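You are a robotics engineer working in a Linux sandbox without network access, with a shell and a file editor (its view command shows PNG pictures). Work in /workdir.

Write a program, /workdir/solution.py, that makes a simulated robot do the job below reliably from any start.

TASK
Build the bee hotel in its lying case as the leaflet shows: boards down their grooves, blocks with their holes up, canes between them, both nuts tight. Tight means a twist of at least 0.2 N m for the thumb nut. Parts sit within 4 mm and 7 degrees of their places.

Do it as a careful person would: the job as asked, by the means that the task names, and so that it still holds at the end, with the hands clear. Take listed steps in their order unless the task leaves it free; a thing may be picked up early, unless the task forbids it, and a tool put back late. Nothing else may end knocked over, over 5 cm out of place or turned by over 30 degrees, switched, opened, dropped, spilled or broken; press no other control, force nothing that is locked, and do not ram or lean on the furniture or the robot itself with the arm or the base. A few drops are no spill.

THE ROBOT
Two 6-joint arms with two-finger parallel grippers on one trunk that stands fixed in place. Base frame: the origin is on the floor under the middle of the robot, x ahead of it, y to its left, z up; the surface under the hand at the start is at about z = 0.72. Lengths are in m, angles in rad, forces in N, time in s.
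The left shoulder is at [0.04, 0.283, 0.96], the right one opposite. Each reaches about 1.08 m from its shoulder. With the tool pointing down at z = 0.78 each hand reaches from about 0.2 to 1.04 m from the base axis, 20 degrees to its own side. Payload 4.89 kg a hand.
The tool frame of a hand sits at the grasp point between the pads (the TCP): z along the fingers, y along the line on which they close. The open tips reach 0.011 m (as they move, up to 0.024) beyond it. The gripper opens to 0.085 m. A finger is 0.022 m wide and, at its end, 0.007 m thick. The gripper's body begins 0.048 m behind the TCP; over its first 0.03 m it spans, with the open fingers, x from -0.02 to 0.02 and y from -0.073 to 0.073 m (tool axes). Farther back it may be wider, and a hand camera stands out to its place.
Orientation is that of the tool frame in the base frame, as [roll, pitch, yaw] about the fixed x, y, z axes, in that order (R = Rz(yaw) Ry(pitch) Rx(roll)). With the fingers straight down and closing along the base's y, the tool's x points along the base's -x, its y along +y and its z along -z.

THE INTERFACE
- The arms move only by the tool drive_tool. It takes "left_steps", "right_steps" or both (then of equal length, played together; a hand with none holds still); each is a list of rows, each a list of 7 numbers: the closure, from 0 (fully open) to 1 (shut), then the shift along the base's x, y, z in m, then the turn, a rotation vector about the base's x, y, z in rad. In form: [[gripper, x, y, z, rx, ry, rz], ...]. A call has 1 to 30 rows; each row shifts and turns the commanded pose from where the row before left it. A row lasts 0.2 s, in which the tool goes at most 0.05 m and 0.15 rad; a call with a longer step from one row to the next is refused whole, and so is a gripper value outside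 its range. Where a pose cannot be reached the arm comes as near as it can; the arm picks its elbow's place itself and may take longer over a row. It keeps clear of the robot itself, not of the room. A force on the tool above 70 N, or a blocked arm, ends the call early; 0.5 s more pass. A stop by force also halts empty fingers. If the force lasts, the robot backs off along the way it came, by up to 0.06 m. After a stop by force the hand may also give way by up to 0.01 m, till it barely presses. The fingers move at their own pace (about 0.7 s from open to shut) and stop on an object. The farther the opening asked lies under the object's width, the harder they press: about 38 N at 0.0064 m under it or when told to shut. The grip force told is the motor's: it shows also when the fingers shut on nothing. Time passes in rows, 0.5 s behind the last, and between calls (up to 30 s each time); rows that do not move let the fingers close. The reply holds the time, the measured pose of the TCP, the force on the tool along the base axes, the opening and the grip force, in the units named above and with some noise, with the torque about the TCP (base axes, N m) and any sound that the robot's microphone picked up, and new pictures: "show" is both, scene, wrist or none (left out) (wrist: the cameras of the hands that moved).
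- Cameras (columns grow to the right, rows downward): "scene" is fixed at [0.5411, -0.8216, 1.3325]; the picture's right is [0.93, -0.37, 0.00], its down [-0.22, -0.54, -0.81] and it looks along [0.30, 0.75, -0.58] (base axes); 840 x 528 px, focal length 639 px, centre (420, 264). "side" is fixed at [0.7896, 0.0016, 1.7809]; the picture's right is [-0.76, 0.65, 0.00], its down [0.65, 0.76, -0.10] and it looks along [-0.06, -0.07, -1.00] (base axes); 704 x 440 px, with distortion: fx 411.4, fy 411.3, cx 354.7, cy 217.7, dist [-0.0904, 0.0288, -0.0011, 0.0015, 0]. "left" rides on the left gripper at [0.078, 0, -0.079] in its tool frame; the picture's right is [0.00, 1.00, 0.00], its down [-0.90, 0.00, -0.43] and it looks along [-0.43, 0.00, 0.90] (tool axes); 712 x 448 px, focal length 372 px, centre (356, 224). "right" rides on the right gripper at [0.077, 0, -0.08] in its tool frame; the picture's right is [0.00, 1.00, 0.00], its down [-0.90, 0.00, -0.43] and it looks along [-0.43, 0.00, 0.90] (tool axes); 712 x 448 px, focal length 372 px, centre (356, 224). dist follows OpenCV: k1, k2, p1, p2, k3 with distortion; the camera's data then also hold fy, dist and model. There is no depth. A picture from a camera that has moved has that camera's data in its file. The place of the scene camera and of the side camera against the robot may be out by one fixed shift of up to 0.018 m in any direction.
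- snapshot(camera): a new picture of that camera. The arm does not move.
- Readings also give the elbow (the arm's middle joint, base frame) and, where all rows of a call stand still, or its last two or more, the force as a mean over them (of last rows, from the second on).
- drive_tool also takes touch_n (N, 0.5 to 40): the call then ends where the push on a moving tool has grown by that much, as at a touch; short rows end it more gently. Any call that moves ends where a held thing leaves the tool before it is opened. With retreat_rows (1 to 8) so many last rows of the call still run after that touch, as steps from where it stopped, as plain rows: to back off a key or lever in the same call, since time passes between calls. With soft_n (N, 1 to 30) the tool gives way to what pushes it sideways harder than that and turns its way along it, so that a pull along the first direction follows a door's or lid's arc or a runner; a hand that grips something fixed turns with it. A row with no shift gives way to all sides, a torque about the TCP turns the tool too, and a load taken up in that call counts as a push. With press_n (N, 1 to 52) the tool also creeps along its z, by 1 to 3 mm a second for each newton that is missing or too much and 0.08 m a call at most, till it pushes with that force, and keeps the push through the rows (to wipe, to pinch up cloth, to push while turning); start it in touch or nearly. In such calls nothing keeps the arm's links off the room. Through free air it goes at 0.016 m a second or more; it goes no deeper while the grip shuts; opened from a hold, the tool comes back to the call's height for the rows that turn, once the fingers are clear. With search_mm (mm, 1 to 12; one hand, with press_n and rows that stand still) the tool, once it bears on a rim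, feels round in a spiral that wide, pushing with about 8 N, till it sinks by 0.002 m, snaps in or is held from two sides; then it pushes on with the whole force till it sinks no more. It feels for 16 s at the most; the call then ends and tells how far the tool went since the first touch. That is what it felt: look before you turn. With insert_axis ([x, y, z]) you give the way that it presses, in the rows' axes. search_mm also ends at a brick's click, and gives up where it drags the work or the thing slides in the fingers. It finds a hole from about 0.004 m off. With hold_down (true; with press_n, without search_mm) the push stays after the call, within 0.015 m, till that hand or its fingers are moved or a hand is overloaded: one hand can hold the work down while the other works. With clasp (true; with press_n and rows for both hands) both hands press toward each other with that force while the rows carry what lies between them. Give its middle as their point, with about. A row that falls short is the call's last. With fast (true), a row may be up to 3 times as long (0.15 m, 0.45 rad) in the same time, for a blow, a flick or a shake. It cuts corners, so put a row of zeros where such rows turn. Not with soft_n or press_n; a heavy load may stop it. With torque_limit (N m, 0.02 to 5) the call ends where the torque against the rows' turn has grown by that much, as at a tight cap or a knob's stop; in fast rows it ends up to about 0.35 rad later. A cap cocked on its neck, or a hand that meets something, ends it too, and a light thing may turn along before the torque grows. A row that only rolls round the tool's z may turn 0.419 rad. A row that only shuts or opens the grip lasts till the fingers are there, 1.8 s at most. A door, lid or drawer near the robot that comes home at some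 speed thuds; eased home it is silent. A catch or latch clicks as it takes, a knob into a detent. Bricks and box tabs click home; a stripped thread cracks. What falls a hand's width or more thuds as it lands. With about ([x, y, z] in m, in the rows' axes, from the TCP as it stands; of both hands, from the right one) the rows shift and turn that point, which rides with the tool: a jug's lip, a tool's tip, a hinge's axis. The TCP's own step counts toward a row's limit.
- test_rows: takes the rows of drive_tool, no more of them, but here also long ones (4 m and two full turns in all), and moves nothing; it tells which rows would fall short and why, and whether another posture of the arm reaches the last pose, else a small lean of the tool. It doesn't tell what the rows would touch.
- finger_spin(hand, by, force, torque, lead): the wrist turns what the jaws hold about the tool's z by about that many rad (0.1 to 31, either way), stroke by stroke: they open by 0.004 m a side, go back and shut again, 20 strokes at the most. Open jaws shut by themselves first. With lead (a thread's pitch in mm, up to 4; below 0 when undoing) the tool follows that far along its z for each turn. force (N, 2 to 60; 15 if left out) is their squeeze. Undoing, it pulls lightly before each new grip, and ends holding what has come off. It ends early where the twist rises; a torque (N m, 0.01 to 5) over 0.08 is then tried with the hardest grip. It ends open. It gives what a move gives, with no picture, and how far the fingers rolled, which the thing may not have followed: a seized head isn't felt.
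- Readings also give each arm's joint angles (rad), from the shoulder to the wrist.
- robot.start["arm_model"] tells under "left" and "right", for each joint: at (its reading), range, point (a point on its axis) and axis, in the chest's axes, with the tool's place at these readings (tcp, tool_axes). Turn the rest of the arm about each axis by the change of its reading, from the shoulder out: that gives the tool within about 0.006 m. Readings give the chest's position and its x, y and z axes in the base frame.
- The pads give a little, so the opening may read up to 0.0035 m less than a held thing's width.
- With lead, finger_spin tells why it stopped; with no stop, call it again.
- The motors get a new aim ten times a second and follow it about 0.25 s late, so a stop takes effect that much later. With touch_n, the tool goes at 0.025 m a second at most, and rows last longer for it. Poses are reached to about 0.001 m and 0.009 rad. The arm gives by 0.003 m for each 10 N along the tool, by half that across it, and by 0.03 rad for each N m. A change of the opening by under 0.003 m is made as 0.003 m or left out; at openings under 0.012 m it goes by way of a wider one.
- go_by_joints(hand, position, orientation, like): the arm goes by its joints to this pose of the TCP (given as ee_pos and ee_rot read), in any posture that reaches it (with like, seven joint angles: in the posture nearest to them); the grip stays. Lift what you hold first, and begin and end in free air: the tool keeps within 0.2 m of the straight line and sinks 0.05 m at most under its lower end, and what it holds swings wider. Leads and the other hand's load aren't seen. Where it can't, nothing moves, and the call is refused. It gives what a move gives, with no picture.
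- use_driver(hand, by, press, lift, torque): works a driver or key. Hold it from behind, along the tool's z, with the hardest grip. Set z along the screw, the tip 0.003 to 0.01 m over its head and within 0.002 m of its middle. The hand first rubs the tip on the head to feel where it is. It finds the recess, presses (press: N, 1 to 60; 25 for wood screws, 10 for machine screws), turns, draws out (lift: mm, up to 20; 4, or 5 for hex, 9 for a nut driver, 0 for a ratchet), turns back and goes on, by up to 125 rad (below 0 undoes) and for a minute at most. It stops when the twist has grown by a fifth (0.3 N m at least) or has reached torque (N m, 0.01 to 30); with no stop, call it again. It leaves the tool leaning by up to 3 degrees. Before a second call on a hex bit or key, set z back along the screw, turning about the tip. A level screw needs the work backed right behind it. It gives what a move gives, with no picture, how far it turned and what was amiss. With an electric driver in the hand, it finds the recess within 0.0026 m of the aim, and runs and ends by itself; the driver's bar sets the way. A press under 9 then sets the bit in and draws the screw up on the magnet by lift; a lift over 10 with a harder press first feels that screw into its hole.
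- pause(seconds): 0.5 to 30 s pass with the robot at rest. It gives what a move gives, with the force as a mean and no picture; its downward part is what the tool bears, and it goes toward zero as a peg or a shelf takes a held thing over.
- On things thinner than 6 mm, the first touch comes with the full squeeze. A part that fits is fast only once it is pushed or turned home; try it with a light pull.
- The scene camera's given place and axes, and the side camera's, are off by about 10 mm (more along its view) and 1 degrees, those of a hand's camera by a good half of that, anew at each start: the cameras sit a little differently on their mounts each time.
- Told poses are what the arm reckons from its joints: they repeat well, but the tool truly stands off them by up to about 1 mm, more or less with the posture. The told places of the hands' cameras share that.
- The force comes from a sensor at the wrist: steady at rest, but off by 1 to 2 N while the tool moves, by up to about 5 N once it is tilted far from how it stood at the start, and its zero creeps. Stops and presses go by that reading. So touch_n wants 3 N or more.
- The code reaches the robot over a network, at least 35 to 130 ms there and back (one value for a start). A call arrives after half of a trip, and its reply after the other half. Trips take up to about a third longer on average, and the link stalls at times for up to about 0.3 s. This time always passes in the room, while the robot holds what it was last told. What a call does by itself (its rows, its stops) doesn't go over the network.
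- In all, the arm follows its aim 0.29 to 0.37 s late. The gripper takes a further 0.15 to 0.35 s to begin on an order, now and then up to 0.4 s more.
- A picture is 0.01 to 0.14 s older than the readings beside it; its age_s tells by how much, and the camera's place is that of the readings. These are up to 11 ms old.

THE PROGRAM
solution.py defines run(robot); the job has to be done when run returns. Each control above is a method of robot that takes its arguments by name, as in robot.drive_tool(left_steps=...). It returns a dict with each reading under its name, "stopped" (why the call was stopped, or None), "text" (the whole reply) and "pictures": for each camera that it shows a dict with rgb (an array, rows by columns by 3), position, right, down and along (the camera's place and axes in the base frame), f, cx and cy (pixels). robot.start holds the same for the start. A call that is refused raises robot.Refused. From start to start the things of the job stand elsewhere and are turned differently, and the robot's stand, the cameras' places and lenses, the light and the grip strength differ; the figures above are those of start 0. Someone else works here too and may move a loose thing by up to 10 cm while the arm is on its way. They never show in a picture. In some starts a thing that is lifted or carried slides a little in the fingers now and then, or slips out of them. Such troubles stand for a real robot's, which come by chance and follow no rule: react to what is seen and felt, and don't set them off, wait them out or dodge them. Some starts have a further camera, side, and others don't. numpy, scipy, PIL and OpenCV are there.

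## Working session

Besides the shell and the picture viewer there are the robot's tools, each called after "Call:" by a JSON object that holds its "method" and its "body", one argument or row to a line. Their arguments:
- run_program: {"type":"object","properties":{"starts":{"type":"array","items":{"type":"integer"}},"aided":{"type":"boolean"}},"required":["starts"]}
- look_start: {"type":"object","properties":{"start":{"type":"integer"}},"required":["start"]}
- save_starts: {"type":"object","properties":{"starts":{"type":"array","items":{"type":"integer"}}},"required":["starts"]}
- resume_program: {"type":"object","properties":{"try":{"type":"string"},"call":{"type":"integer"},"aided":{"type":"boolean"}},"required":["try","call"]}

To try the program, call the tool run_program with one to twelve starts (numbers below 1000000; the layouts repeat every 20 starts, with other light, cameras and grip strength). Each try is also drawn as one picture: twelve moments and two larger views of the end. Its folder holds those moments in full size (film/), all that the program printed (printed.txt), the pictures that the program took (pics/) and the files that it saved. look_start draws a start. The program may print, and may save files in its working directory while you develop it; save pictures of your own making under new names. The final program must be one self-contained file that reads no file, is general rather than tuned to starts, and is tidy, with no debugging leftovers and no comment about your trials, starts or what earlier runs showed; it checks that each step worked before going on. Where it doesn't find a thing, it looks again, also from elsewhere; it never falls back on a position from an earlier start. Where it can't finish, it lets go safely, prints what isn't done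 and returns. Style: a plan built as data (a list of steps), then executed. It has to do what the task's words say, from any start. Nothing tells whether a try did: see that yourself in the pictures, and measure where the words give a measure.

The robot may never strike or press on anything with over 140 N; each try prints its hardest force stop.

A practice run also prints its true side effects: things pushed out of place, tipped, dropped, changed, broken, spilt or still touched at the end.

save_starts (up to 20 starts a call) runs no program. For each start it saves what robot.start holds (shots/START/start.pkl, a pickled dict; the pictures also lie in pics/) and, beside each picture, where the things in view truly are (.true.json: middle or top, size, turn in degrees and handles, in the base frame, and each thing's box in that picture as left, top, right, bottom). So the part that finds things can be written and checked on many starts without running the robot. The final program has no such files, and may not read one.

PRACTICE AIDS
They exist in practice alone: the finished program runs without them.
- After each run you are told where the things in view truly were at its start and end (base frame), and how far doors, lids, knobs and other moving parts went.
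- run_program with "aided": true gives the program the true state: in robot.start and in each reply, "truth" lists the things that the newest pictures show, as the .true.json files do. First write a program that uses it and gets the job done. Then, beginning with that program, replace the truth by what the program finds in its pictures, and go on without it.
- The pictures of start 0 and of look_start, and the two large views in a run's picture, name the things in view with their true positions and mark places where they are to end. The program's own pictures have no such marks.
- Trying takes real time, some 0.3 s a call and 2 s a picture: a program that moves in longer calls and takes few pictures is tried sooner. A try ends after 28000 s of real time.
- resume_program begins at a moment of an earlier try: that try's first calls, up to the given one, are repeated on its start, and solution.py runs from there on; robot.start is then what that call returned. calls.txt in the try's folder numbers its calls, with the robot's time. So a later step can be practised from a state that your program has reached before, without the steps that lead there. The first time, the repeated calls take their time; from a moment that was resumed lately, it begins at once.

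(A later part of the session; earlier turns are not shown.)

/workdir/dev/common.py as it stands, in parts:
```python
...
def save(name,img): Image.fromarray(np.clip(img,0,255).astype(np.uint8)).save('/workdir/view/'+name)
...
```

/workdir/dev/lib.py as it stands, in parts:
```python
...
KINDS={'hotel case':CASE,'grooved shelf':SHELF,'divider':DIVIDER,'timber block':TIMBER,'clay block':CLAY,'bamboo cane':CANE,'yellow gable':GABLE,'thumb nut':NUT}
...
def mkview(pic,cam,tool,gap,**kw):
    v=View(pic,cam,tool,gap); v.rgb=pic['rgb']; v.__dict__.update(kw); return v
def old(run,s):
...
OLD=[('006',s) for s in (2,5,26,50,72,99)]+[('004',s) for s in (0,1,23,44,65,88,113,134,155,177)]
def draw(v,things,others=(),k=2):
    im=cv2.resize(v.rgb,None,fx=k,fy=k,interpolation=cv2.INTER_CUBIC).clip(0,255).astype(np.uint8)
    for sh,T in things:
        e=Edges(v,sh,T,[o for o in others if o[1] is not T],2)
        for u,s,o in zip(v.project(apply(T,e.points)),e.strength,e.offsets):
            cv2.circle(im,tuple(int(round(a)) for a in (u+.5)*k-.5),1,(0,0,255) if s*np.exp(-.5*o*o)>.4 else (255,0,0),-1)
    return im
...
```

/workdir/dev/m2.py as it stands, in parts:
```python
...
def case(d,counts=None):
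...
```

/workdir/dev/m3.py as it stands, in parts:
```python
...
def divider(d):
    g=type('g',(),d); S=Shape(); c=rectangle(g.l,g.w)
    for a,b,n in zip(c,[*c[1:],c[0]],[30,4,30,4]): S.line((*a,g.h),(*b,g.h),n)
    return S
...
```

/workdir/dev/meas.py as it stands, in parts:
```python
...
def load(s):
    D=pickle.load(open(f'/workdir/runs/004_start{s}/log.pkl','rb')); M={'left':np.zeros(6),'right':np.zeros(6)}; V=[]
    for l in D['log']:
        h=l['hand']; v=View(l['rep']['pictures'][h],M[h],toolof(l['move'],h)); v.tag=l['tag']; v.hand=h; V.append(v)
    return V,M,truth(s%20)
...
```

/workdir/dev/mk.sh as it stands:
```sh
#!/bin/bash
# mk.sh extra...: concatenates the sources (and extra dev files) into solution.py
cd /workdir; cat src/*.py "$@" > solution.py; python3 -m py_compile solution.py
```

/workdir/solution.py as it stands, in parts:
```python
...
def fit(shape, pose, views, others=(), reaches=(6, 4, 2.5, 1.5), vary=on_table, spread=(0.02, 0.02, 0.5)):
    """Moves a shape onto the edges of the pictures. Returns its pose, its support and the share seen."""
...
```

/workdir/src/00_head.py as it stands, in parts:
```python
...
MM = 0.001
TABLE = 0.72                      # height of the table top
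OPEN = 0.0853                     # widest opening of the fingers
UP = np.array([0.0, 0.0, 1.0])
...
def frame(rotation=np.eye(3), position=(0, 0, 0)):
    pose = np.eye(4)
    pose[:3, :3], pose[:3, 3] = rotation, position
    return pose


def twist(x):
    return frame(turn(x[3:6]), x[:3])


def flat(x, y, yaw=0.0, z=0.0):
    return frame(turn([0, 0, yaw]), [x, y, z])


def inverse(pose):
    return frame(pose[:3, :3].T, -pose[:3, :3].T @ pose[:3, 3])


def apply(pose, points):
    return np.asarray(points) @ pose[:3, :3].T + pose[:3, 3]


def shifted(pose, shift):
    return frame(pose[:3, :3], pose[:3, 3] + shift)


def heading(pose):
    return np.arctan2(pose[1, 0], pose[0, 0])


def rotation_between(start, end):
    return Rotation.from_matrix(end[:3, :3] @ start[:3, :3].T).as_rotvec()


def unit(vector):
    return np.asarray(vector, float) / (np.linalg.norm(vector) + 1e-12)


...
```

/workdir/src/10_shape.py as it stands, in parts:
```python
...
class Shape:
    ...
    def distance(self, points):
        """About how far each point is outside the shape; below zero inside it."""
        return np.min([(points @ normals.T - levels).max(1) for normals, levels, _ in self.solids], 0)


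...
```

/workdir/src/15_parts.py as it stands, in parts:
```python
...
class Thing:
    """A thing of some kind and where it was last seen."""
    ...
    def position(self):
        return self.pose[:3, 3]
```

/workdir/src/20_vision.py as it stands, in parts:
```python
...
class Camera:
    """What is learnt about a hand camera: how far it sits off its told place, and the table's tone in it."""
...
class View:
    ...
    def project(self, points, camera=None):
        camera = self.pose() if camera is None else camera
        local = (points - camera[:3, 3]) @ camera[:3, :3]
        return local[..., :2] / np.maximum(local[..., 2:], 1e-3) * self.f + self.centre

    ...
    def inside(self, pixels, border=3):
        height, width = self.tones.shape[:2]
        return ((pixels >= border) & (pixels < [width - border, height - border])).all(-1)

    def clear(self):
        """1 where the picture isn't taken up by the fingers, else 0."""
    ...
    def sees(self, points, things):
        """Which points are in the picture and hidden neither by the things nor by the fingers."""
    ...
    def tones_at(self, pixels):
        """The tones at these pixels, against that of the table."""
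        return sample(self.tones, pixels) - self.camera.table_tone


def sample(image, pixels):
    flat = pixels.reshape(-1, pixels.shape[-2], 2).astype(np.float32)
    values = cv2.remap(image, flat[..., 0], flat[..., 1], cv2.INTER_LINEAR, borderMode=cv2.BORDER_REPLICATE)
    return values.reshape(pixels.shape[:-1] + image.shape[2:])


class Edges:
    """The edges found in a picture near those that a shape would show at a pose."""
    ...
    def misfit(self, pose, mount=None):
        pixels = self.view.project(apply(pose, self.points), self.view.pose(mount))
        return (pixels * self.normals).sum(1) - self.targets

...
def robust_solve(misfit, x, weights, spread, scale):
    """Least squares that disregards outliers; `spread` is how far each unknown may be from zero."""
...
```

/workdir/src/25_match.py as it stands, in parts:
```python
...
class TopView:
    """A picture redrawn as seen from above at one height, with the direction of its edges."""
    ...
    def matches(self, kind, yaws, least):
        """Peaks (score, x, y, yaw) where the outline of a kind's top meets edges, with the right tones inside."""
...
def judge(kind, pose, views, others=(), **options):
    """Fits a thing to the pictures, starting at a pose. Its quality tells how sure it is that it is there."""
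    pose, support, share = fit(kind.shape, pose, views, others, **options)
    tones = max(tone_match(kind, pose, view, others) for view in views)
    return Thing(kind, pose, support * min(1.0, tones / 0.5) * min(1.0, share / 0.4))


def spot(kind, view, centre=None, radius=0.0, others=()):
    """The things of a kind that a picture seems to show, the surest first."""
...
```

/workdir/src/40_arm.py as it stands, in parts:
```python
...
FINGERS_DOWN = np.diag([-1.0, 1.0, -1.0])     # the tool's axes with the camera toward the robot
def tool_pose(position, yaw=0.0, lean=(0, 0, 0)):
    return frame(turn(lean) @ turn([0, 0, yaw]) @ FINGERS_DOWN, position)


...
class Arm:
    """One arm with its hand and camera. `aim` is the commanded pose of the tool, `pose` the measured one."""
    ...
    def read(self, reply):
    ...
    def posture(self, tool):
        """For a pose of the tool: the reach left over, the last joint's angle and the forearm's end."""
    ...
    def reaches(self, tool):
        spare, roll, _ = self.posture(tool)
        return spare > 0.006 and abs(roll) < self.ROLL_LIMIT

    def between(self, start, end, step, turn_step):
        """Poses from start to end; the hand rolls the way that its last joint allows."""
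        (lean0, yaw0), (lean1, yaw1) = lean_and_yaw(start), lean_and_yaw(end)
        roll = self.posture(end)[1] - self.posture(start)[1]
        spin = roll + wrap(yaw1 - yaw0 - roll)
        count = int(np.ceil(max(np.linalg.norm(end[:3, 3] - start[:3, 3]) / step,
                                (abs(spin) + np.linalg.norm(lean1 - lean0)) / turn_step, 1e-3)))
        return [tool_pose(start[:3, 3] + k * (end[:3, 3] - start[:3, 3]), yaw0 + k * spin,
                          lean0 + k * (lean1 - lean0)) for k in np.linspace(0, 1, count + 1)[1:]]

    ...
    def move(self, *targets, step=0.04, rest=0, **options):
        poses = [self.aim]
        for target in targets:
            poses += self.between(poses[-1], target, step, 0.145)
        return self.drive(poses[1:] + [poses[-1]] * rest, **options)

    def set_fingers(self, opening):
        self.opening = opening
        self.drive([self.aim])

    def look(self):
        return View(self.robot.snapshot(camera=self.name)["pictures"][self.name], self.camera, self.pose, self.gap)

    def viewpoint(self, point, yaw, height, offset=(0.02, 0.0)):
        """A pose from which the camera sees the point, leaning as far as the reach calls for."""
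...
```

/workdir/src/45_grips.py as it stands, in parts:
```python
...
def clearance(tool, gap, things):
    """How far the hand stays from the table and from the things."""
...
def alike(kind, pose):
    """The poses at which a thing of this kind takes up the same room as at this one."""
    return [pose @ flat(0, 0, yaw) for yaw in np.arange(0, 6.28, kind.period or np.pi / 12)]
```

```bash
cd /workdir
cat > src/50_bench.py <<'E'
# ------------------------------------------------------------------------------------------------
# What is known about the table
# ------------------------------------------------------------------------------------------------
SURE = 0.62                       # the quality from which a thing counts as seen


def freely(pose, x):
    return pose @ twist(x)


def overlap(a, b):
    """Whether two things would stand in each other's place."""
    points = apply(inverse(b.pose) @ a.pose, a.kind.face)
    points[:, 2] = 4 * MM
    return b.kind.shape.distance(points).min() < 1 * MM


def calibrate(camera, case, views):
    """Finds how the camera sits on its mount from pictures of the case. Returns the case's pose and the support."""
    sightings = []
    for view in views:
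        top = TopView(view, TABLE + CASE.level, 0.002, case[:3, 3], 0.26)
        for _, x, y, yaw in top.matches(CASE, heading(case) + np.radians(np.arange(-6, 7, 1.5)), 0.05)[:1]:
            pose = flat(x, y, yaw, TABLE)
            ray = apply(pose, [0, 0.183, CASE.level]) - view.pose()[:3, 3]
            tries = [fit(CASE.shape, shifted(pose, ray * rise / ray[2]), [view], (), (4, 2.5), freely, [0.01] * 6)
                     for rise in np.linspace(-0.016, 0.016, 9)]
            pose, support, share = fit(CASE.shape, max(tries, key=lambda result: result[1])[0], [view], (),
                                       (3, 2, 1.5), freely, [0.01] * 3 + [0.03] * 3)
            if support > 0.72 and share > 0.3:
                sightings.append(Edges(view, CASE.shape, pose, (), 1.5))
    if len(sightings) < 4:
        return case, 0.0
    for scale in 100, 10, 2, 1.8, 1.2, 0.9:
        if scale < 2:
            sightings = [Edges(view, CASE.shape, case, (), scale / 0.6) for view in views]
        x = robust_solve(lambda y: np.concatenate([e.misfit(on_table(case, y[6:]), y[:6]) for e in sightings]),
                         np.r_[camera.mount, 0, 0, 0], np.concatenate([e.strength for e in sightings]),
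                         [0.01] * 3 + [0.02] * 5 + [0.1], scale)
        camera.mount, case = x[:6], on_table(case, x[6:])
    return case, sorted(edges.support() for edges in sightings)[1]


def table_tone(views):
    points = np.array([(x, y, TABLE) for x in np.arange(0.48, 0.85, 0.01) for y in np.arange(-0.55, 0.33, 0.01)])
    pixels = [view.project(points) for view in views]
    return np.median(np.concatenate([sample(view.tones, p[view.inside(p)]) for view, p in zip(views, pixels)]), 0)


def table_side(views, side):
    """How far out the table's top is seen to go on the left (side 1) or on the right (side -1)."""
    xs = np.arange(0.5, 0.95, 0.01)
    for y in np.arange(0.3, 0.8, 0.005):
        points, likeness = np.c_[xs, np.full_like(xs, side * y), np.full_like(xs, TABLE)], []
        for view in views:
            pixels = view.project(points[view.sees(points, [])])
            if len(pixels):
                likeness.extend(np.abs(view.tones_at(pixels)[:, :2]).max(1) < 0.09)
        if len(likeness) < 10 or np.mean(likeness) < 0.3:
            break
    return side * y


class Bench:
    """The case, the parts built into it (posed in its frame) and the things that stand about."""

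    def __init__(self):
        self.case, self.rack = None, None
        self.loose, self.built = [], {}
        self.sides = [-0.6, 0.35]

    def contents(self):
        return [Thing(part.kind, self.case.pose @ part.pose) for part in self.built.values()]

    def things(self, *but):
        known = [self.case, self.rack, *self.loose, *self.contents()]
        return [thing for thing in known if thing is not None and thing not in but]

    def solids(self, *but):
        return [thing.solid for thing in self.things(self.rack, *but)]

    def on_table(self, position, margin=0.0):
        return 0.3 + margin < position[0] < 1.12 and self.sides[0] + margin < position[1] < self.sides[1] - margin

    def take_stock(self, kind, views, centre=None, radius=0.0):
        """Notes the things of a kind that the pictures show and that are not known yet. Returns them."""
        found = [thing for view in views for thing in spot(kind, view, centre, radius, self.solids())]
        new = []
        for thing in sorted(found, key=lambda thing: -thing.quality):
            if (thing.quality > SURE and self.on_table(thing.position, -0.03)
                    and not any(overlap(thing, other) for other in self.things(self.rack))):
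                self.loose.append(thing)
                new.append(thing)
        return new

    def find_case(self, views):
        found = [thing for view in views for thing in spot(CASE, view)]
        best = max(found, key=lambda thing: thing.quality, default=None)
        if best is not None and best.quality > 0.4:
            self.case = best
        return self.case is best is not None

    def track_case(self, view, held=()):
        """Brings the case's pose up to date from a close picture. Returns whether it was seen."""
        level = flat(*self.case.position[:2], heading(self.case.pose), TABLE)
        for attempt in range(2):
            others = [*(thing.solid for thing in held), *self.solids(self.case)]
            pose, support, share = fit(CASE.shape, level, [view], others, (8, 5, 3))
            pose, support, share = fit(CASE.shape, pose, [view], others, (3, 2, 1.5), freely,
                                       [0.005] * 2 + [0.0005] * 3 + [0.05])
            if support > SURE and share > 0.15:
                self.case = Thing(CASE, pose, support)
                return True
            found = spot(CASE, view, level[:3, 3], 0.13, [thing.solid for thing in held])
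            if not found:
                break
            level = found[0].pose
        return False

    def track(self, thing, view):
        """Brings a loose thing's pose up to date. One that isn't in its place is forgotten and looked for nearby."""
        seen = judge(thing.kind, thing.pose, [view], self.solids(thing), reaches=(8, 5, 3, 2))
        if seen.quality > SURE:
            thing.pose, thing.quality = seen.pose, seen.quality
            return True
        self.loose.remove(thing)
        self.take_stock(thing.kind, [view], thing.position, 0.14)
        return False


E
cat > src/60_build.py <<'E'
# ------------------------------------------------------------------------------------------------
# The work
# ------------------------------------------------------------------------------------------------
CARRY = TABLE + 0.082             # the height at which a carried part's foot passes over everything
PARKING = {"left": (0.38, 0.27, 1.0), "right": (0.45, -0.45, 1.0)}
LOOKOUTS = {"left": [(0.55, 0.18), (0.78, 0.18)], "right": [(0.55, -0.15), (0.55, -0.45), (0.8, -0.45), (0.78, -0.15)]}
CALIBRATION_VIEWS = [(0, 0.16, (0.03, 0.07)), (0, 0.16, (0.03, -0.07)), (1.3, 0.06, (0.02, 0)), (2.4, 0.1, (0, 0)),
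                     (0, 0.04, (0.03, 0)), (-1.3, 0.06, (0.02, 0)), (-2.4, 0.1, (0.04, 0))]
CASE_MIDDLE = (0, 0.09, 0.06)

Choice = namedtuple("Choice", "cost arm thing grip pick place")


class Trouble(Exception):
    """Something did not go as meant; the step is begun anew."""


def raised(pose, height):
    return shifted(pose, height * UP)


class Builder:
    def __init__(self, robot):
        self.left, self.right = self.arms = Arm(robot, "left"), Arm(robot, "right")
        self.bench = Bench()
        self.held = None

    # Moving about ----------------------------------------------------------------------------
    def go(self, arm, *targets, **options):
        if not arm.move(*targets, **options):
            raise Trouble(f"the {arm.name} hand did not get there ({arm.stopped})")

    def park(self, arm):
        parking = tool_pose(PARKING[arm.name])
        if np.linalg.norm(arm.aim[:3, 3] - parking[:3, 3]) > 0.01:
            self.go(arm, parking)

    def visit(self, arm, pose):
        """Takes a picture from a pose, the other arm being out of the way."""
        self.park(self.left if arm is self.right else self.right)
        self.go(arm, pose, rest=2)
        return arm.look()

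    # Looking ---------------------------------------------------------------------------------
    def scan(self, arm):
        return [self.visit(arm, tool_pose((x, y, 1.0))) for x, y in LOOKOUTS[arm.name]]

    def get_bearings(self):
        """Finds the case, calibrates both cameras on it, and then notes where the parts are."""
        bench, survey = self.bench, []
        for arm in self.right, self.left:
            views = self.scan(arm)
            arm.camera.table_tone = table_tone(views)
            if bench.case is None and not bench.find_case(views):
                raise Trouble("the case is not to be seen")
            middle = apply(bench.case.pose, CASE_MIDDLE)
            close = [self.visit(arm, arm.viewpoint(middle, *how)) for how in CALIBRATION_VIEWS]
            bench.case.pose, support = calibrate(arm.camera, bench.case.pose, close)
            if support < SURE:
                bench.case = None
                raise Trouble(f"the {arm.name} camera is not calibrated")
            bench.sides[arm is self.left] = table_side(views, arm.side)
            survey += views
        bench.loose = []
        for kind in CLAY, TIMBER, CANE, GABLE, NUT, SHELF, DIVIDER:
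            bench.take_stock(kind, survey)
        for shelf in [thing for thing in bench.loose if thing.kind is SHELF][:1]:
            bench.rack = Thing(RACK, shelf.pose)

    # Choosing how to take a part -------------------------------------------------------------
    def effort(self, arm, tool, lift):
        """How awkward a pose is for an arm, with the way up from it; infinite where it won't do."""
        cost = 0.0
        for pose in tool, raised(tool, lift):
            spare, roll, forearm = arm.posture(pose)
            if not arm.reaches(pose) or arm.side * (forearm[1] - self.bench.sides[arm is self.left]) > 0.045:
                return np.inf
            cost += 0.02 * roll ** 2 + max(0.0, 0.02 - spare) * 10
        return cost if -0.36 < tool[1, 3] + (arm is self.right) * -0.46 * 0 or arm is self.right else np.inf

    def best_pick(self, arm, thing, grip):
        options = [(np.inf, None)]
        for pose in alike(thing.kind, thing.pose):
            tool = pose @ grip.hold
            cost = self.effort(arm, tool, 0.025)
            if cost < np.inf:
                room = clearance(tool, grip.width + 0.016, self.bench.things(thing))
                options.append((cost + max(0.0, 0.012 - room) * 60 if room > 0.002 else np.inf, pose))
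        return min(options, key=lambda option: option[0])

    def drop_height(self, kind, tool, grip):
        """How far above its seat a part has to be let go for the fingers to stay clear."""
        things = [self.bench.case, *self.bench.contents()]
        for height in np.arange(0, 0.0131 if kind is CANE else 0.001, 0.001):
            if min(clearance(raised(tool, height), grip.width + more, things) for more in (0, 0.006)) > 0.0008:
                return height
        return np.inf

    def best_place(self, arm, kind, grip, seat):
        options = [(np.inf, None)]
        for pose in alike(kind, seat):
            tool = self.bench.case.pose @ pose @ grip.hold
            cost = self.effort(arm, tool, CARRY - TABLE - pose[2, 3])
            if cost < np.inf:
                options.append((cost + 50 * self.drop_height(kind, tool, grip), pose))
        return min(options, key=lambda option: option[0])

    def choose(self, step, things):
        """The easiest way to take one of the things to the step's seat, or None."""
        best = Choice(np.inf, *[None] * 5)
        for grip in sorted(filter(step.suits, GRIPS[step.kind]), key=lambda grip: grip.cost):
            for arm in self.arms:
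                if grip.cost - 1 > best.cost:
                    return best
                place_cost, place = self.best_place(arm, step.kind, grip, step.seat)
                for thing in things if place_cost < np.inf else ():
                    pick_cost, pick = self.best_pick(arm, thing, grip)
                    cost = grip.cost + place_cost + pick_cost - 2 * thing.position[1]
                    if cost < best.cost:
                        best = Choice(cost, arm, thing, grip, pick, place)
        return best if best.cost < np.inf else None

    # Taking a part ---------------------------------------------------------------------------
    def pick(self, choice):
        arm, thing, grip = choice.arm, choice.thing, choice.grip
        thing.pose = choice.pick
        arm.opening = min(OPEN, grip.width + 0.03)
        lift = CARRY - thing.position[2]
        planned = thing.pose
        if not self.bench.track(thing, self.visit(arm, arm.within_reach(raised(planned @ grip.hold, lift)))):
            raise Trouble(f"the {thing.kind.name} is not where it was")
        arm.opening = grip.width + 0.016
        tool = thing.pose @ grip.hold
        self.go(arm, raised(tool, 0.028), step=0.02)
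        self.go(arm, tool, step=0.005, rest=2, touch_n=5)
        if not self.bench.track(thing, arm.look()):
            raise Trouble(f"the {thing.kind.name} is not between the fingers")
        self.in_hand = inverse(grip.hold)
        self.in_hand[:3, 3] += (inverse(arm.pose) @ thing.pose - self.in_hand)[:3, 3] * [1, 0, 1]
        arm.set_fingers(max(0.0, grip.width - 0.009))
        if abs(arm.gap - grip.width + 0.001) > 0.003:
            raise Trouble(f"the fingers did not close on the {thing.kind.name}")
        self.bench.loose.remove(thing)
        self.held = thing
        self.go(arm, raised(tool, 0.025), step=0.008)
        self.go(arm, arm.within_reach(raised(tool, lift)))

    def feel_out(self, arm):
        """Measures in one picture how the held part sits in the fingers and where the case is."""
        view, part = arm.look(), self.held
        start = self.in_hand
        part.pose, support, _ = fit(part.kind.shape, view.tool @ start, [view], (), (10, 6, 4, 2.5, 2),
                                    lambda _, x: view.tool @ twist(x) @ start, (0.004, 0.0003, 0.004, 0.002, 0.05, 0.002))
        part.quality = support
        self.in_hand = inverse(view.tool) @ part.pose
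        if not self.bench.track_case(view, [part]):
            raise Trouble("the case is not to be seen")

    def insert(self, step, choice):
        arm, seat, bench = choice.arm, choice.place, self.bench

        def goal(height):
            return bench.case.pose @ raised(seat, height) @ inverse(self.in_hand)

        self.go(arm, goal(CARRY - TABLE - seat[2, 3]), rest=2)
        self.feel_out(arm)
        rim = step.rim * MM - seat[2, 3]
        drop = self.drop_height(step.kind, goal(0), choice.grip)
        for attempt in range(4):
            self.go(arm, goal(rim + 0.014), step=0.01)
            self.go(arm, goal(rim + 0.004), step=0.002, rest=2)
            self.feel_out(arm)
            self.go(arm, goal(rim + 0.008), step=0.004)
            if arm.move(goal(rim + 0.002), goal(rim - 0.005), step=0.0015, touch_n=3):
                break
        else:
            raise Trouble(f"the {step.label} does not go in")
        if step.kind is NUT:
            return
        arm.move(goal(drop + 0.004), step=0.005, touch_n=8)
        arm.move(goal(drop - 0.002 * (drop == 0)), step=0.0015, touch_n=4)
        arm.set_fingers(choice.grip.width + 0.006)
        self.held = None
        bench.built[step.label] = Thing(step.kind, seat)
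        self.go(arm, goal(CARRY - TABLE - seat[2, 3]), step=0.015)

    def do(self, step):
        choice = self.choose(step, [thing for thing in self.bench.loose if thing.kind is step.kind])
        if choice is None:
            raise Trouble(f"no way to take the {step.label}")
        self.pick(choice)
        self.insert(step, choice)


E
cat > src/90_plan.py <<'E'
# ------------------------------------------------------------------------------------------------
# The plan
# ------------------------------------------------------------------------------------------------
Step = namedtuple("Step", "label kind seat rim suits")


def seat_at(x, y, z, yaw=0.0):
    return flat(x * MM, y * MM, yaw, z * MM)


def any_grip(grip):
    return True


def upright(grip):
    return grip.lean == 0


def across(grip):
    return grip.lean == 0 and grip.width > 0.045


PLAN = [
    Step("shelf", SHELF, seat_at(0, 85, FLOOR), WALL, any_grip),
    Step("left divider", DIVIDER, seat_at(-30, 39.5, FLOOR, np.pi / 2), WALL, any_grip),
    Step("right divider", DIVIDER, seat_at(30, 39.5, FLOOR, np.pi / 2), WALL, any_grip),
    Step("lower timber block", TIMBER, seat_at(-59.5, 19.6, FLOOR), WALL, across),
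    Step("upper timber block", TIMBER, seat_at(59.5, 59.4, FLOOR), WALL, across),
    Step("upper clay block", CLAY, seat_at(-59.5, 58.8, FLOOR), 72, across),
    Step("lower clay block", CLAY, seat_at(59.5, 20.2, FLOOR), 72, across),
    *(Step(f"cane {number}", CANE, seat_at(x, y, FLOOR), 74 if number > 2 else WALL, upright) for number, (x, y) in
      enumerate([(-12.8, 13.2), (-12.8, 65.8), (12.8, 13.2), (12.8, 65.8), (-12.8, 39.5), (12.8, 39.5)], 1)),
    Step("gable", GABLE, seat_at(0, 110, POST), STUD, upright),
]


def run(robot):
    builder = Builder(robot)
    builder.get_bearings()
    for step in PLAN:
        try:
            builder.do(step)
        except Trouble as trouble:
            print("Not done:", step.label, "-", trouble)
            return
E
python3 - <<'E'
p='/workdir/src/40_arm.py'; s=open(p).read()
s=s.replace('''    def between(self''','''    def within_reach(self, tool):
        """The pose, drawn back toward the shoulder as far as the reach calls for."""
        spare, _, end = self.posture(tool)
        return shifted(tool, unit((end - self.root) * [1, 1, 0]) * 1.1 * min(0.0, spare - 0.007))

    def between(self''')
open(p,'w').write(s)
p='/workdir/src/60_build.py'; s=open(p).read()
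s=s.replace("return cost if -0.36 < tool[1, 3] + (arm is self.right) * -0.46 * 0 or arm is self.right else np.inf","return cost if arm.side * (PARKING[\"right\" if arm is self.left else \"left\"][1] - tool[1, 3]) < -0.15 else np.inf")
open(p,'w').write(s)
E
cat > dev/trace.py <<'E'


# ---- development trace
import pickle, time, traceback, sys
_LOG = open('log.txt', 'w'); _PICS = []; _S = {'calls': 0, 't': 0.0, 'b': None}
def _w(*a):
    print(f"[{_S['calls']:4d} {_S['t']:6.1f}]", *a, file=_LOG, flush=True)
def _f(v, k=1000, n=1): return '(' + ' '.join(f'{x*k:.{n}f}' for x in v) + ')'
def _p(T): return _f(T[:3, 3]) + _f(Rotation.from_matrix(T[:3, :3]).as_rotvec(), 1000, 0)
class _Robot:
    def __init__(s, r): s._r = r; s.start = r.start; s.Refused = r.Refused
    def __getattr__(s, n):
        def call(**k):
            _S['calls'] += 1
            rep = getattr(s._r, n)(**k); _S['t'] = rep.get('t', _S['t']); _S['truth'] = rep.get('truth') or _S.get('truth')
            if n not in ('drive_tool', 'snapshot'): _w(n, k, rep['stopped'], '|', ' / '.join(l for l in rep['text'].split('\n') if not l.startswith(('left_', 'right_', 'chest', 't:'))))
            elif n == 'drive_tool':
                more = [l for l in rep['text'].split('\n') if l and not l.startswith(('left_', 'right_', 'chest', 't:'))]
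                _S['more'] = ' / '.join(more)[:260]
            return rep
        return call
_drive = Arm.drive
def _drive2(s, poses, **o):
    ok = _drive(s, poses, **o); b = _S['b']; e = ''
    if b.held is not None and b.bench.case is not None and hasattr(b, 'in_hand'): e = 'part ' + _p(inverse(b.bench.case.pose) @ s.pose @ b.in_hand)
    _w(f'  {s.name[0]} n{len(poses)}', o or '', _f(s.pose[:3, 3]), 'err', _f(s.pose[:3, 3] - poses[-1][:3, 3]), _f(rotation_between(poses[-1], s.pose), 1000, 0), 'F', _f(s.force, 1), 'M', _f(s.torque, 1, 2), f'g{s.gap*1e3:.1f}/{s.squeeze:.0f}', e, _S.get('more', ''))
    return ok
Arm.drive = _drive2
_look = Arm.look
def _look2(s):
    v = _look(s); b = _S['b']
    _PICS.append(dict(call=_S['calls'], hand=s.name, tool=s.pose, gap=s.gap, truth=_S.get('truth'), mount=s.camera.mount.copy(), tone=s.camera.table_tone, case=b.bench.case and b.bench.case.pose,
                      loose=[(t.kind.name, t.pose) for t in b.bench.loose], built={k: (t.kind.name, t.pose) for k, t in b.bench.built.items()}, held=b.held and (b.held.kind.name, getattr(b, 'in_hand', None))))
    _w('  look', s.name); return v
Arm.look = _look2
def _wrap(cls, name, say):
    if not hasattr(cls, name): return
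    f = getattr(cls, name)
    def g(s, *a, **k):
        t0 = time.process_time()
        try: r = f(s, *a, **k)
        except Trouble as e:
            if not getattr(e, 'told', 0): _w('TROUBLE', name, e); e.told = 1; _S.setdefault('troubles', []).append(f"{_S['calls']}:{e}")
            raise
        m = say(s, r, *a)
        if m: _w(name, m, f'cpu {time.process_time()-t0:.1f}')
        return r
    setattr(cls, name, g)
_wrap(Builder, 'get_bearings', lambda s, r: f'sides {s.bench.sides} mounts {_f(s.left.camera.mount)} {_f(s.right.camera.mount)} ' + ' '.join(f'{t.kind.name}{_f(t.position[:2],1000,0)}{t.quality:.2f}' for t in s.bench.loose))
_wrap(Builder, 'choose', lambda s, r, step, *a: f'==== {step.label}: ' + (f'{r.arm.name} {r.thing.kind.name} {_f(r.thing.position[:2])} lean {np.degrees(r.grip.lean):.0f} cost {r.cost:.2f}' if r else 'none'))
_wrap(Builder, 'feel_out', lambda s, r, arm, *a: f'hand q{s.held.quality:.2f} {_p(s.in_hand @ frame(FINGERS_DOWN))} case q{s.bench.case.quality:.2f} {_p(s.bench.case.pose)} part {_p(inverse(s.bench.case.pose) @ s.held.pose)}')
_wrap(Bench, 'track', lambda s, r, t, v: f'{t.kind.name} {r} q{t.quality:.2f} {_p(t.pose)}')
for _n in ('pick', 'insert', 'do'): _wrap(Builder, _n, lambda *a: '')
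_init = Builder.__init__
def _init2(s, *a): _S['b'] = s; _init(s, *a)
Builder.__init__ = _init2
_run = run
def run(robot):
    try: _run(_Robot(robot))
    except Exception: _w(traceback.format_exc()); print(traceback.format_exc()[-600:])
    pickle.dump(_PICS, open('views.pkl', 'wb')); print('troubles', _S.get('troubles'))
E
dev/mk.sh dev/trace.py; cd dev; cat > t3.py <<'E'
from lib import *
for run,s in OLD:
    V,C,tr=old(run,s); out=[]
    for h,sd in (('right',-1),('left',1)):
        vs=[v for v in V if v.hand==h and v.tag=='survey']; out.append(round(table_side(vs,sd),3))
    print(s,out,round(out[1]-out[0],3))
E
python3 t3.py
```

```text
2 [np.float64(-0.64), np.float64(0.425)] 1.065
5 [np.float64(-0.615), np.float64(0.475)] 1.09
26 [np.float64(-0.61), np.float64(0.475)] 1.085
50 [np.float64(-0.595), np.float64(0.475)] 1.07
72 [np.float64(-0.645), np.float64(0.425)] 1.07
99 [np.float64(-0.695), np.float64(0.375)] 1.07
0 [np.float64(-0.645), np.float64(0.425)] 1.07
1 [np.float64(-0.64), np.float64(0.425)] 1.065
23 [np.float64(-0.645), np.float64(0.425)] 1.07
44 [np.float64(-0.69), np.float64(0.375)] 1.065
65 [np.float64(-0.595), np.float64(0.475)] 1.07
88 [np.float64(-0.595), np.float64(0.475)] 1.07
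113 [np.float64(-0.645), np.float64(0.425)] 1.07
134 [np.float64(-0.695), np.float64(0.375)] 1.07
155 [np.float64(-0.64), np.float64(0.425)] 1.065
177 [np.float64(-0.695), np.float64(0.375)] 1.07
```

Call:
{"method": "run_program", "body": {
  "starts": [3,10,12]
}}

```text
start 3: the program ran to its end; ended at 77 s after 42 calls; force stops 0; side effects: none; picture: runs/007_start3/film.png
truly, at the start (base frame, m): hotel case middle [0.688, -0.105, 0.754], turned -88.0 degrees; grooved shelf middle [0.815, 0.148, 0.75], turned -90.0 degrees; divider middle [0.768, 0.208, 0.75], turned -90.0 degrees; divider middle [0.767, 0.088, 0.75], turned -90.0 degrees; timber block middle [0.769, -0.274, 0.752], turned -37.0 degrees; timber block middle [0.828, -0.393, 0.752], turned -134.0 degrees; clay block middle [0.844, -0.224, 0.752], turned -102.0 degrees; clay block middle [0.848, -0.303, 0.752], turned 103.0 degrees; bamboo cane middle [0.634, 0.077, 0.753], turned -63.0 degrees; bamboo cane middle [0.722, 0.087, 0.753], turned -96.0 degrees; bamboo cane middle [0.582, 0.118, 0.753], turned -78.0 degrees; bamboo cane middle [0.706, 0.133, 0.753], turned -76.0 degrees; bamboo cane middle [0.671, 0.242, 0.753], turned -105.0 degrees; bamboo cane middle [0.717, 0.178, 0.753], turned -86.0 degrees; yellow gable middle [0.606, -0.328, 0.733], turned -81.0 degrees; thumb nut middle [0.815, 0.322, 0.732], turned -109.0 degrees
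truly, at the end (base frame, m): hotel case middle [0.688, -0.105, 0.754], turned -88.0 degrees; grooved shelf middle [0.815, 0.148, 0.75], turned -90.0 degrees; divider middle [0.768, 0.208, 0.75], turned -90.0 degrees; divider middle [0.767, 0.088, 0.75], turned -90.0 degrees; timber block middle [0.769, -0.274, 0.752], turned -37.0 degrees; timber block middle [0.828, -0.393, 0.752], turned -134.0 degrees; clay block middle [0.844, -0.224, 0.752], turned -102.0 degrees; clay block middle [0.848, -0.303, 0.752], turned 103.0 degrees; bamboo cane middle [0.634, 0.077, 0.753], turned -63.0 degrees; bamboo cane middle [0.722, 0.087, 0.753], turned -96.0 degrees; bamboo cane middle [0.582, 0.118, 0.753], turned -78.0 degrees; bamboo cane middle [0.706, 0.133, 0.753], turned -76.0 degrees; bamboo cane middle [0.671, 0.242, 0.753], turned -105.0 degrees; bamboo cane middle [0.717, 0.178, 0.753], turned -86.0 degrees; yellow gable middle [0.606, -0.328, 0.733], turned -81.0 degrees; thumb nut middle [0.815, 0.322, 0.732], turned -109.0 degrees
Traceback (most recent call last):
  File "solution.py", line 1165, in run
    try: _run(_Robot(robot))
         ~~~~^^^^^^^^^^^^^^^
  File "solution.py", line 1100, in run
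    builder.get_bearings()
    ~~~~~~~~~~~~~~~~~~~~^^
  File "solution.py", line 1147, in g
    try: r = f(s, *a, **k)
             ~^^^^^^^^^^^^
  File "solution.py", line 928, in get_bearings
    raise Trouble(f"the {arm.name} camera is not calibrated")
<run_path>.Trouble: the left camera is not calibrated

troubles ['42:the left camera is not calibrated']

start 10: the program ran to its end; ended at 43 s after 23 calls; force stops 0; side effects: none; picture: runs/007_start10/film.png
truly, at the start (base frame, m): hotel case middle [0.718, -0.067, 0.754], turned -87.0 degrees; grooved shelf middle [0.897, 0.203, 0.75], turned -91.0 degrees; divider middle [0.85, 0.264, 0.75], turned -91.0 degrees; divider middle [0.848, 0.144, 0.75], turned -91.0 degrees; timber block middle [0.815, -0.256, 0.752], turned -73.0 degrees; timber block middle [0.817, -0.334, 0.752], turned -84.0 degrees; clay block middle [0.888, -0.255, 0.752], turned -91.0 degrees; clay block middle [0.875, -0.366, 0.752], turned -94.0 degrees; bamboo cane middle [0.687, 0.093, 0.753], turned -4.0 degrees; bamboo cane middle [0.878, 0.042, 0.753], turned -81.0 degrees; bamboo cane middle [0.633, 0.167, 0.753], turned -114.0 degrees; bamboo cane middle [0.768, 0.124, 0.753], turned -90.0 degrees; bamboo cane middle [0.725, 0.236, 0.753], turned -99.0 degrees; bamboo cane middle [0.781, 0.254, 0.753], turned -59.0 degrees; yellow gable middle [0.653, -0.318, 0.733], turned 29.0 degrees; thumb nut middle [0.853, 0.38, 0.732], turned 51.0 degrees
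truly, at the end (base frame, m): hotel case middle [0.718, -0.067, 0.754], turned -87.0 degrees; grooved shelf middle [0.897, 0.203, 0.75], turned -91.0 degrees; divider middle [0.85, 0.264, 0.75], turned -91.0 degrees; divider middle [0.848, 0.144, 0.75], turned -91.0 degrees; timber block middle [0.815, -0.256, 0.752], turned -73.0 degrees; timber block middle [0.817, -0.334, 0.752], turned -84.0 degrees; clay block middle [0.888, -0.255, 0.752], turned -91.0 degrees; clay block middle [0.875, -0.366, 0.752], turned -94.0 degrees; bamboo cane middle [0.687, 0.093, 0.753], turned -4.0 degrees; bamboo cane middle [0.878, 0.042, 0.753], turned -81.0 degrees; bamboo cane middle [0.633, 0.167, 0.753], turned -114.0 degrees; bamboo cane middle [0.768, 0.124, 0.753], turned -90.0 degrees; bamboo cane middle [0.725, 0.236, 0.753], turned -99.0 degrees; bamboo cane middle [0.781, 0.254, 0.753], turned -59.0 degrees; yellow gable middle [0.653, -0.318, 0.733], turned 29.0 degrees; thumb nut middle [0.853, 0.38, 0.732], turned 51.0 degrees
Traceback (most recent call last):
  File "solution.py", line 1165, in run
    try: _run(_Robot(robot))
         ~~~~^^^^^^^^^^^^^^^
  File "solution.py", line 1100, in run
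    builder.get_bearings()
    ~~~~~~~~~~~~~~~~~~~~^^
  File "solution.py", line 1147, in g
    try: r = f(s, *a, **k)
             ~^^^^^^^^^^^^
  File "solution.py", line 928, in get_bearings
    raise Trouble(f"the {arm.name} camera is not calibrated")
<run_path>.Trouble: the right camera is not calibrated

troubles ['23:the right camera is not calibrated']

start 12: the program ran to its end; ended at 45 s after 23 calls; force stops 0; side effects: none; picture: runs/007_start12/film.png
truly, at the start (base frame, m): hotel case middle [0.689, -0.131, 0.754], turned -91.0 degrees; grooved shelf middle [0.836, 0.156, 0.75], turned -99.0 degrees; divider middle [0.798, 0.223, 0.75], turned -99.0 degrees; divider middle [0.779, 0.105, 0.75], turned -99.0 degrees; timber block middle [0.761, -0.31, 0.752], turned -56.0 degrees; timber block middle [0.759, -0.42, 0.752], turned 44.0 degrees; clay block middle [0.86, -0.312, 0.752], turned -90.0 degrees; clay block middle [0.844, -0.385, 0.752], turned -110.0 degrees; bamboo cane middle [0.658, 0.028, 0.753], turned -91.0 degrees; bamboo cane middle [0.629, 0.084, 0.753], turned -77.0 degrees; bamboo cane middle [0.588, 0.133, 0.753], turned -138.0 degrees; bamboo cane middle [0.682, 0.136, 0.753], turned -95.0 degrees; bamboo cane middle [0.584, 0.23, 0.753], turned -87.0 degrees; bamboo cane middle [0.699, 0.207, 0.753], turned -123.0 degrees; yellow gable middle [0.542, -0.377, 0.733], turned -92.0 degrees; thumb nut middle [0.657, 0.354, 0.732], turned -147.0 degrees
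truly, at the end (base frame, m): hotel case middle [0.689, -0.131, 0.754], turned -91.0 degrees; grooved shelf middle [0.836, 0.156, 0.75], turned -99.0 degrees; divider middle [0.798, 0.223, 0.75], turned -99.0 degrees; divider middle [0.779, 0.105, 0.75], turned -99.0 degrees; timber block middle [0.761, -0.31, 0.752], turned -56.0 degrees; timber block middle [0.759, -0.42, 0.752], turned 44.0 degrees; clay block middle [0.86, -0.312, 0.752], turned -90.0 degrees; clay block middle [0.844, -0.385, 0.752], turned -110.0 degrees; bamboo cane middle [0.658, 0.028, 0.753], turned -91.0 degrees; bamboo cane middle [0.629, 0.084, 0.753], turned -77.0 degrees; bamboo cane middle [0.588, 0.133, 0.753], turned -138.0 degrees; bamboo cane middle [0.682, 0.136, 0.753], turned -95.0 degrees; bamboo cane middle [0.584, 0.23, 0.753], turned -87.0 degrees; bamboo cane middle [0.699, 0.207, 0.753], turned -123.0 degrees; yellow gable middle [0.542, -0.377, 0.733], turned -92.0 degrees; thumb nut middle [0.657, 0.354, 0.732], turned -147.0 degrees
Traceback (most recent call last):
  File "solution.py", line 1165, in run
    try: _run(_Robot(robot))
         ~~~~^^^^^^^^^^^^^^^
  File "solution.py", line 1100, in run
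    builder.get_bearings()
    ~~~~~~~~~~~~~~~~~~~~^^
  File "solution.py", line 1147, in g
    try: r = f(s, *a, **k)
             ~^^^^^^^^^^^^
  File "solution.py", line 928, in get_bearings
    raise Trouble(f"the {arm.name} camera is not calibrated")
<run_path>.Trouble: the right camera is not calibrated

troubles ['23:the right camera is not calibrated']
```

```bash
cd /workdir/dev && cat >> lib.py <<'E'
BYNAME={k.name:k for k in KINDS.values()}
class Run:
    def __init__(s,name):
        s.dir=glob.glob(f'/workdir/runs/{name}*')[0] if '_' not in name else f'/workdir/runs/{name}'; s.meta=pickle.load(open(s.dir+'/views.pkl','rb'))
    def at(s,call): return s.view(min(range(len(s.meta)),key=lambda i:abs(s.meta[i]['call']-call)))
    def view(s,i,cam=None):
        m=s.meta[i]; f=f"{s.dir}/pics/{m['call']:03d}_{m['hand']}"; pic=json.load(open(f+'.json')); pic['rgb']=np.array(Image.open(f+'.png').convert('RGB'))
        if cam is None: cam=Camera(); cam.mount=m['mount'].copy(); cam.table_tone=m['tone']
        return mkview(pic,cam,m['tool'],m['gap'],m=m,hand=m['hand'])
E
cat > t4.py <<'E'
from lib import *
for n,i0 in (('007_start10',4),('007_start12',4),('007_start3',13)):
    r=Run(n); cam=r.view(i0).camera; vs=[r.view(i,cam) for i in range(i0,i0+7)]; T=r.meta[i0]['case']
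    T2,s=calibrate(cam,T,vs); print(n,T[:3,3],T2[:3,3],cam.mount*1e3,s,[(round(Edges(v,CASE.shape,T2,(),1.5).support(),2),round(Edges(v,CASE.shape,T2,(),1.5).share,2)) for v in vs])
save('a.png',draw(vs[4],[(CASE.shape,T2)],k=1))
E
python3 t4.py
```

```text
Traceback (most recent call last):
  File "/workdir/dev/t4.py", line 3, in <module>
    r=Run(n); cam=r.view(i0).camera; vs=[r.view(i,cam) for i in range(i0,i0+7)]; T=r.meta[i0]['case']
                                         ~~~~~~^^^^^^^
  File "/workdir/dev/lib.py", line 42, in view
    m=s.meta[i]; f=f"{s.dir}/pics/{m['call']:03d}_{m['hand']}"; pic=json.load(open(f+'.json')); pic['rgb']=np.array(Image.open(f+'.png').convert('RGB'))
                                                                              ~~~~^^^^^^^^^^^
FileNotFoundError: [Errno 2] No such file or directory: '/workdir/runs/007_start10/pics/013_right.json'
```

```bash
cd /workdir/runs/007_start10; ls pics | grep png | tr '\n' ' '; tr '\n' ';' < calls.txt; cut -c1-150 log.txt | head -14; cat pics/014_right.json | tr -d '\n ' | cut -c1-400
```

```text
000_left.png 000_right.png 000_scene.png 000_side.png 003_right.png 006_right.png 008_right.png 011_right.png 014_right.png 016_right.png 018_right.png 021_right.png 023_right.png 026_right.png 028_right.png 1 2.3 s drive_tool;2 3.8 s drive_tool;3 3.9 s snapshot;4 6.6 s drive_tool;5 6.6 s snapshot;6 9.1 s drive_tool;7 9.2 s snapshot;8 11.9 s drive_tool;9 11.9 s snapshot;10 25.2 s drive_tool;11 25.2 s snapshot;12 27.1 s drive_tool;13 27.2 s snapshot;14 30.1 s drive_tool;15 30.1 s snapshot;16 32.9 s drive_tool;17 32.9 s snapshot;18 37.4 s drive_tool;19 37.5 s snapshot;20 40.4 s drive_tool;21 40.5 s snapshot;22 43.2 s drive_tool;23 43.2 s snapshot;[   1    2.3]   l n8  (379.0 270.2 1000.2) err (-1.0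 0.2 0.2) (2 -4 0) F (0.2 0.0 -0.4) M (0.01 0.04 0.00) g85.2/0  left joints allow a turn about the
[   2    3.8]   r n4  (550.2 -149.8 999.6) err (0.2 0.2 -0.4) (1 0 1) F (-0.2 -0.6 0.1) M (0.08 -0.03 0.01) g85.2/0  right joints allow a turn about t
[   3    3.8]   look right
[   4    6.6]   r n10  (550.0 -450.1 1000.0) err (0.0 -0.1 0.0) (1 -0 -2) F (-0.1 -0.3 -0.3) M (0.05 0.01 0.01) g85.2/0  right joints allow a turn abo
[   5    6.6]   look right
[   6    9.1]   r n9  (800.3 -449.4 999.5) err (0.3 0.6 -0.5) (1 0 1) F (-0.3 0.0 -0.2) M (0.00 -0.03 -0.02) g85.2/0  right joints allow a turn about 
[   7    9.1]   look right
[   8   11.9]   r n10  (779.5 -149.8 999.7) err (-0.5 0.2 -0.3) (1 0 1) F (0.2 0.0 0.1) M (-0.02 0.03 0.01) g85.2/0  right joints allow a turn about t
[   9   11.9]   look right
[  10   25.2]   r n4  (733.8 -144.2 940.4) err (0.1 0.6 0.4) (1 0 1) F (0.5 -0.2 0.2) M (0.03 0.07 0.00) g85.2/0  right joints allow a turn about the 
[  11   25.2]   look right
[  12   27.1]   r n6  (733.4 -4.3 940.2) err (-0.3 0.5 0.2) (1 0 1) F (0.4 -0.7 0.0) M (0.08 0.05 0.01) g85.2/0  right joints allow a turn about the t
[  13   27.1]   look right
[  14   30.1]   r n11  (709.5 -55.5 840.2) err (0.5 0.0 0.2) (5 -1 1) F (0.1 0.0 0.2) M (0.00 0.02 0.00) g85.2/0  right joints allow a turn about the 
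{"position":[0.656,-0.1442,1.0201],"right":[-0.0004,1.0,0.0016],"down":[0.9025,-0.0003,0.4306],"along":[0.4306,0.0016,-0.9025],"f":371.6,"cx":356.0,"cy":224.0,"age_s":0.017}
```

```bash
cd /workdir/dev && python3 - <<'E'
s=open('lib.py').read()
s=s.replace("""f=f"{s.dir}/pics/{m['call']:03d}_{m['hand']}";""","""f=sorted((x for x in glob.glob(s.dir+'/pics/*.png') if '/000_' not in x),key=lambda x:int(x.split('/')[-1].split('_')[0]))[i][:-4];""")
open('lib.py','w').write(s)
s=open('trace.py').read()
s=s.replace("if l and not l.startswith(('left_', 'right_', 'chest', 't:'))]\n                _S","if l and not l.startswith(('left_', 'right_', 'chest', 't:')) and 'joints allow' not in l]\n                _S")
open('trace.py','w').write(s)
E
python3 t4.py; head -1 ../runs/007_start10/log.txt
```

```text
007_start10 [ 0.614 -0.079  0.72 ] [ 0.614 -0.079  0.72 ] [0. 0. 0. 0. 0. 0.] 0.0 [(0.48, np.float64(0.67)), (0.24, np.float64(0.67)), (0.19, np.float64(0.67)), (0.19, np.float64(0.96)), (0.24, np.float64(0.59)), (0.14, np.float64(0.68)), (0.15, np.float64(0.77))]
007_start12 [ 0.605 -0.129  0.72 ] [ 0.605 -0.129  0.72 ] [0. 0. 0. 0. 0. 0.] 0.0 [(0.74, np.float64(0.67)), (0.4, np.float64(0.67)), (0.21, np.float64(0.68)), (0.23, np.float64(0.96)), (0.25, np.float64(0.59)), (0.14, np.float64(0.67)), (0.28, np.float64(0.76))]
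007_start3 [ 0.599 -0.108  0.72 ] [ 0.599 -0.108  0.72 ] [0. 0. 0. 0. 0. 0.] 0.0 [(0.34, np.float64(0.67)), (0.14, np.float64(0.67)), (0.24, np.float64(0.67)), (0.27, np.float64(0.96)), (0.1, np.float64(0.58)), (0.13, np.float64(0.67)), (0.15, np.float64(0.77))]
[   1    2.3]   l n8  (379.0 270.2 1000.2) err (-1.0 0.2 0.2) (2 -4 0) F (0.2 0.0 -0.4) M (0.01 0.04 0.00) g85.2/0  left joints allow a turn about the tool's z of: [2.967, -2.967]
```

```bash
cd /workdir/dev && cat > t4.py <<'E'
from lib import *
for n,i0 in (('007_start10',4),('007_start12',4),('007_start3',13)):
    r=Run(n); cam=r.view(i0).camera; vs=[r.view(i,cam) for i in range(i0,i0+7)]; case=r.meta[i0]['case']; print(n,np.degrees(heading(case)))
    for view in vs:
        top = TopView(view, TABLE + CASE.level, 0.002, case[:3, 3], 0.26)
        for sc, x, y, yaw in top.matches(CASE, heading(case) + np.radians(np.arange(-6, 7, 1.5)), 0.05)[:1]:
            pose = flat(x, y, yaw, TABLE)
            ray = apply(pose, [0, 0.183, CASE.level]) - view.pose()[:3, 3]
            tries = [fit(CASE.shape, shifted(pose, ray * rise / ray[2]), [view], (), (4, 2.5), freely, [0.01] * 6) for rise in np.linspace(-0.016, 0.016, 9)]
            pose, support, share = fit(CASE.shape, max(tries, key=lambda result: result[1])[0], [view], (), (3, 2, 1.5), freely, [0.01] * 3 + [0.03] * 3)
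            print(round(sc,2),round(x,3),round(y,3),np.degrees(yaw).round(1),np.array([t[1] for t in tries]).round(2),round(support,2),pose[:3,3])
save('a.png',draw(vs[0],[(CASE.shape,case)],k=1))
E
python3 t4.py
```

```text
007_start10 -87.28971190423718
0.36 0.633 -0.071 -87.3 [0.48 0.59 0.52 0.53 0.51 0.56 0.56 0.54 0.51] 0.59 [ 0.641 -0.069  0.708]
0.32 0.633 -0.053 -88.8 [0.49 0.56 0.53 0.49 0.55 0.55 0.49 0.46 0.49] 0.59 [ 0.639 -0.057  0.708]
0.44 0.619 -0.073 -87.3 [0.5  0.53 0.51 0.42 0.44 0.43 0.37 0.3  0.29] 0.57 [ 0.629 -0.067  0.707]
0.7 0.623 -0.08 -87.3 [0.63 0.56 0.54 0.92 0.61 0.5  0.52 0.36 0.31] 0.91 [ 0.625 -0.079  0.717]
0.06 0.663 -0.011 -88.8 [0.24 0.27 0.27 0.3  0.31 0.29 0.26 0.3  0.3 ] 0.33 [ 0.661 -0.011  0.723]
0.42 0.633 -0.064 -87.3 [0.45 0.55 0.52 0.55 0.5  0.27 0.25 0.24 0.26] 0.57 [ 0.644 -0.068  0.707]
0.12 0.618 -0.099 -84.3 [0.27 0.23 0.2  0.2  0.17 0.15 0.16 0.16 0.15] 0.37 [ 0.627 -0.099  0.699]
007_start12 -91.47503037939472
0.18 0.625 -0.103 -94.5 [0.17 0.15 0.2  0.23 0.24 0.24 0.23 0.2  0.19] 0.3 [ 0.62  -0.107  0.727]
0.19 0.625 -0.105 -93.0 [0.23 0.25 0.28 0.27 0.27 0.29 0.28 0.25 0.27] 0.29 [ 0.622 -0.105  0.723]
0.63 0.601 -0.126 -91.5 [0.43 0.48 0.51 0.52 0.94 0.52 0.49 0.31 0.28] 0.93 [ 0.603 -0.126  0.72 ]
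0.78 0.599 -0.128 -91.5 [0.52 0.53 0.51 0.63 0.9  0.5  0.51 0.5  0.29] 0.9 [ 0.599 -0.126  0.72 ]
0.06 0.637 -0.089 -96.0 [0.12 0.12 0.13 0.15 0.16 0.18 0.15 0.15 0.16] 0.18 [ 0.63  -0.088  0.726]
0.64 0.598 -0.13 -91.5 [0.39 0.58 0.59 0.74 0.43 0.33 0.34 0.26 0.28] 0.95 [ 0.601 -0.132  0.718]
0.28 0.592 -0.141 -88.5 [0.33 0.3  0.28 0.3  0.29 0.23 0.21 0.2  0.13] 0.37 [ 0.598 -0.143  0.703]
007_start3 -88.47295456406613
0.21 0.62 -0.12 -87.0 [0.27 0.31 0.32 0.3  0.3  0.32 0.32 0.33 0.39] 0.39 [ 0.606 -0.123  0.74 ]
0.21 0.619 -0.088 -90.0 [0.26 0.29 0.29 0.31 0.32 0.3  0.33 0.33 0.38] 0.38 [ 0.606 -0.085  0.737]
0.54 0.603 -0.105 -88.5 [0.3  0.4  0.39 0.46 0.46 0.6  0.92 0.42 0.39] 0.92 [ 0.597 -0.107  0.727]
0.7 0.602 -0.108 -88.5 [0.42 0.39 0.5  0.52 0.48 0.59 0.88 0.5  0.41] 0.88 [ 0.599 -0.109  0.727]
0.07 0.633 -0.067 -91.5 [0.14 0.16 0.16 0.19 0.17 0.21 0.17 0.17 0.15] 0.29 [ 0.627 -0.066  0.728]
0.55 0.608 -0.108 -88.5 [0.27 0.34 0.38 0.41 0.45 0.49 0.94 0.52 0.41] 0.94 [ 0.602 -0.106  0.727]
0.2 0.594 -0.126 -85.5 [0.27 0.26 0.26 0.22 0.24 0.21 0.2  0.13 0.13] 0.27 [ 0.599 -0.128  0.705]
```

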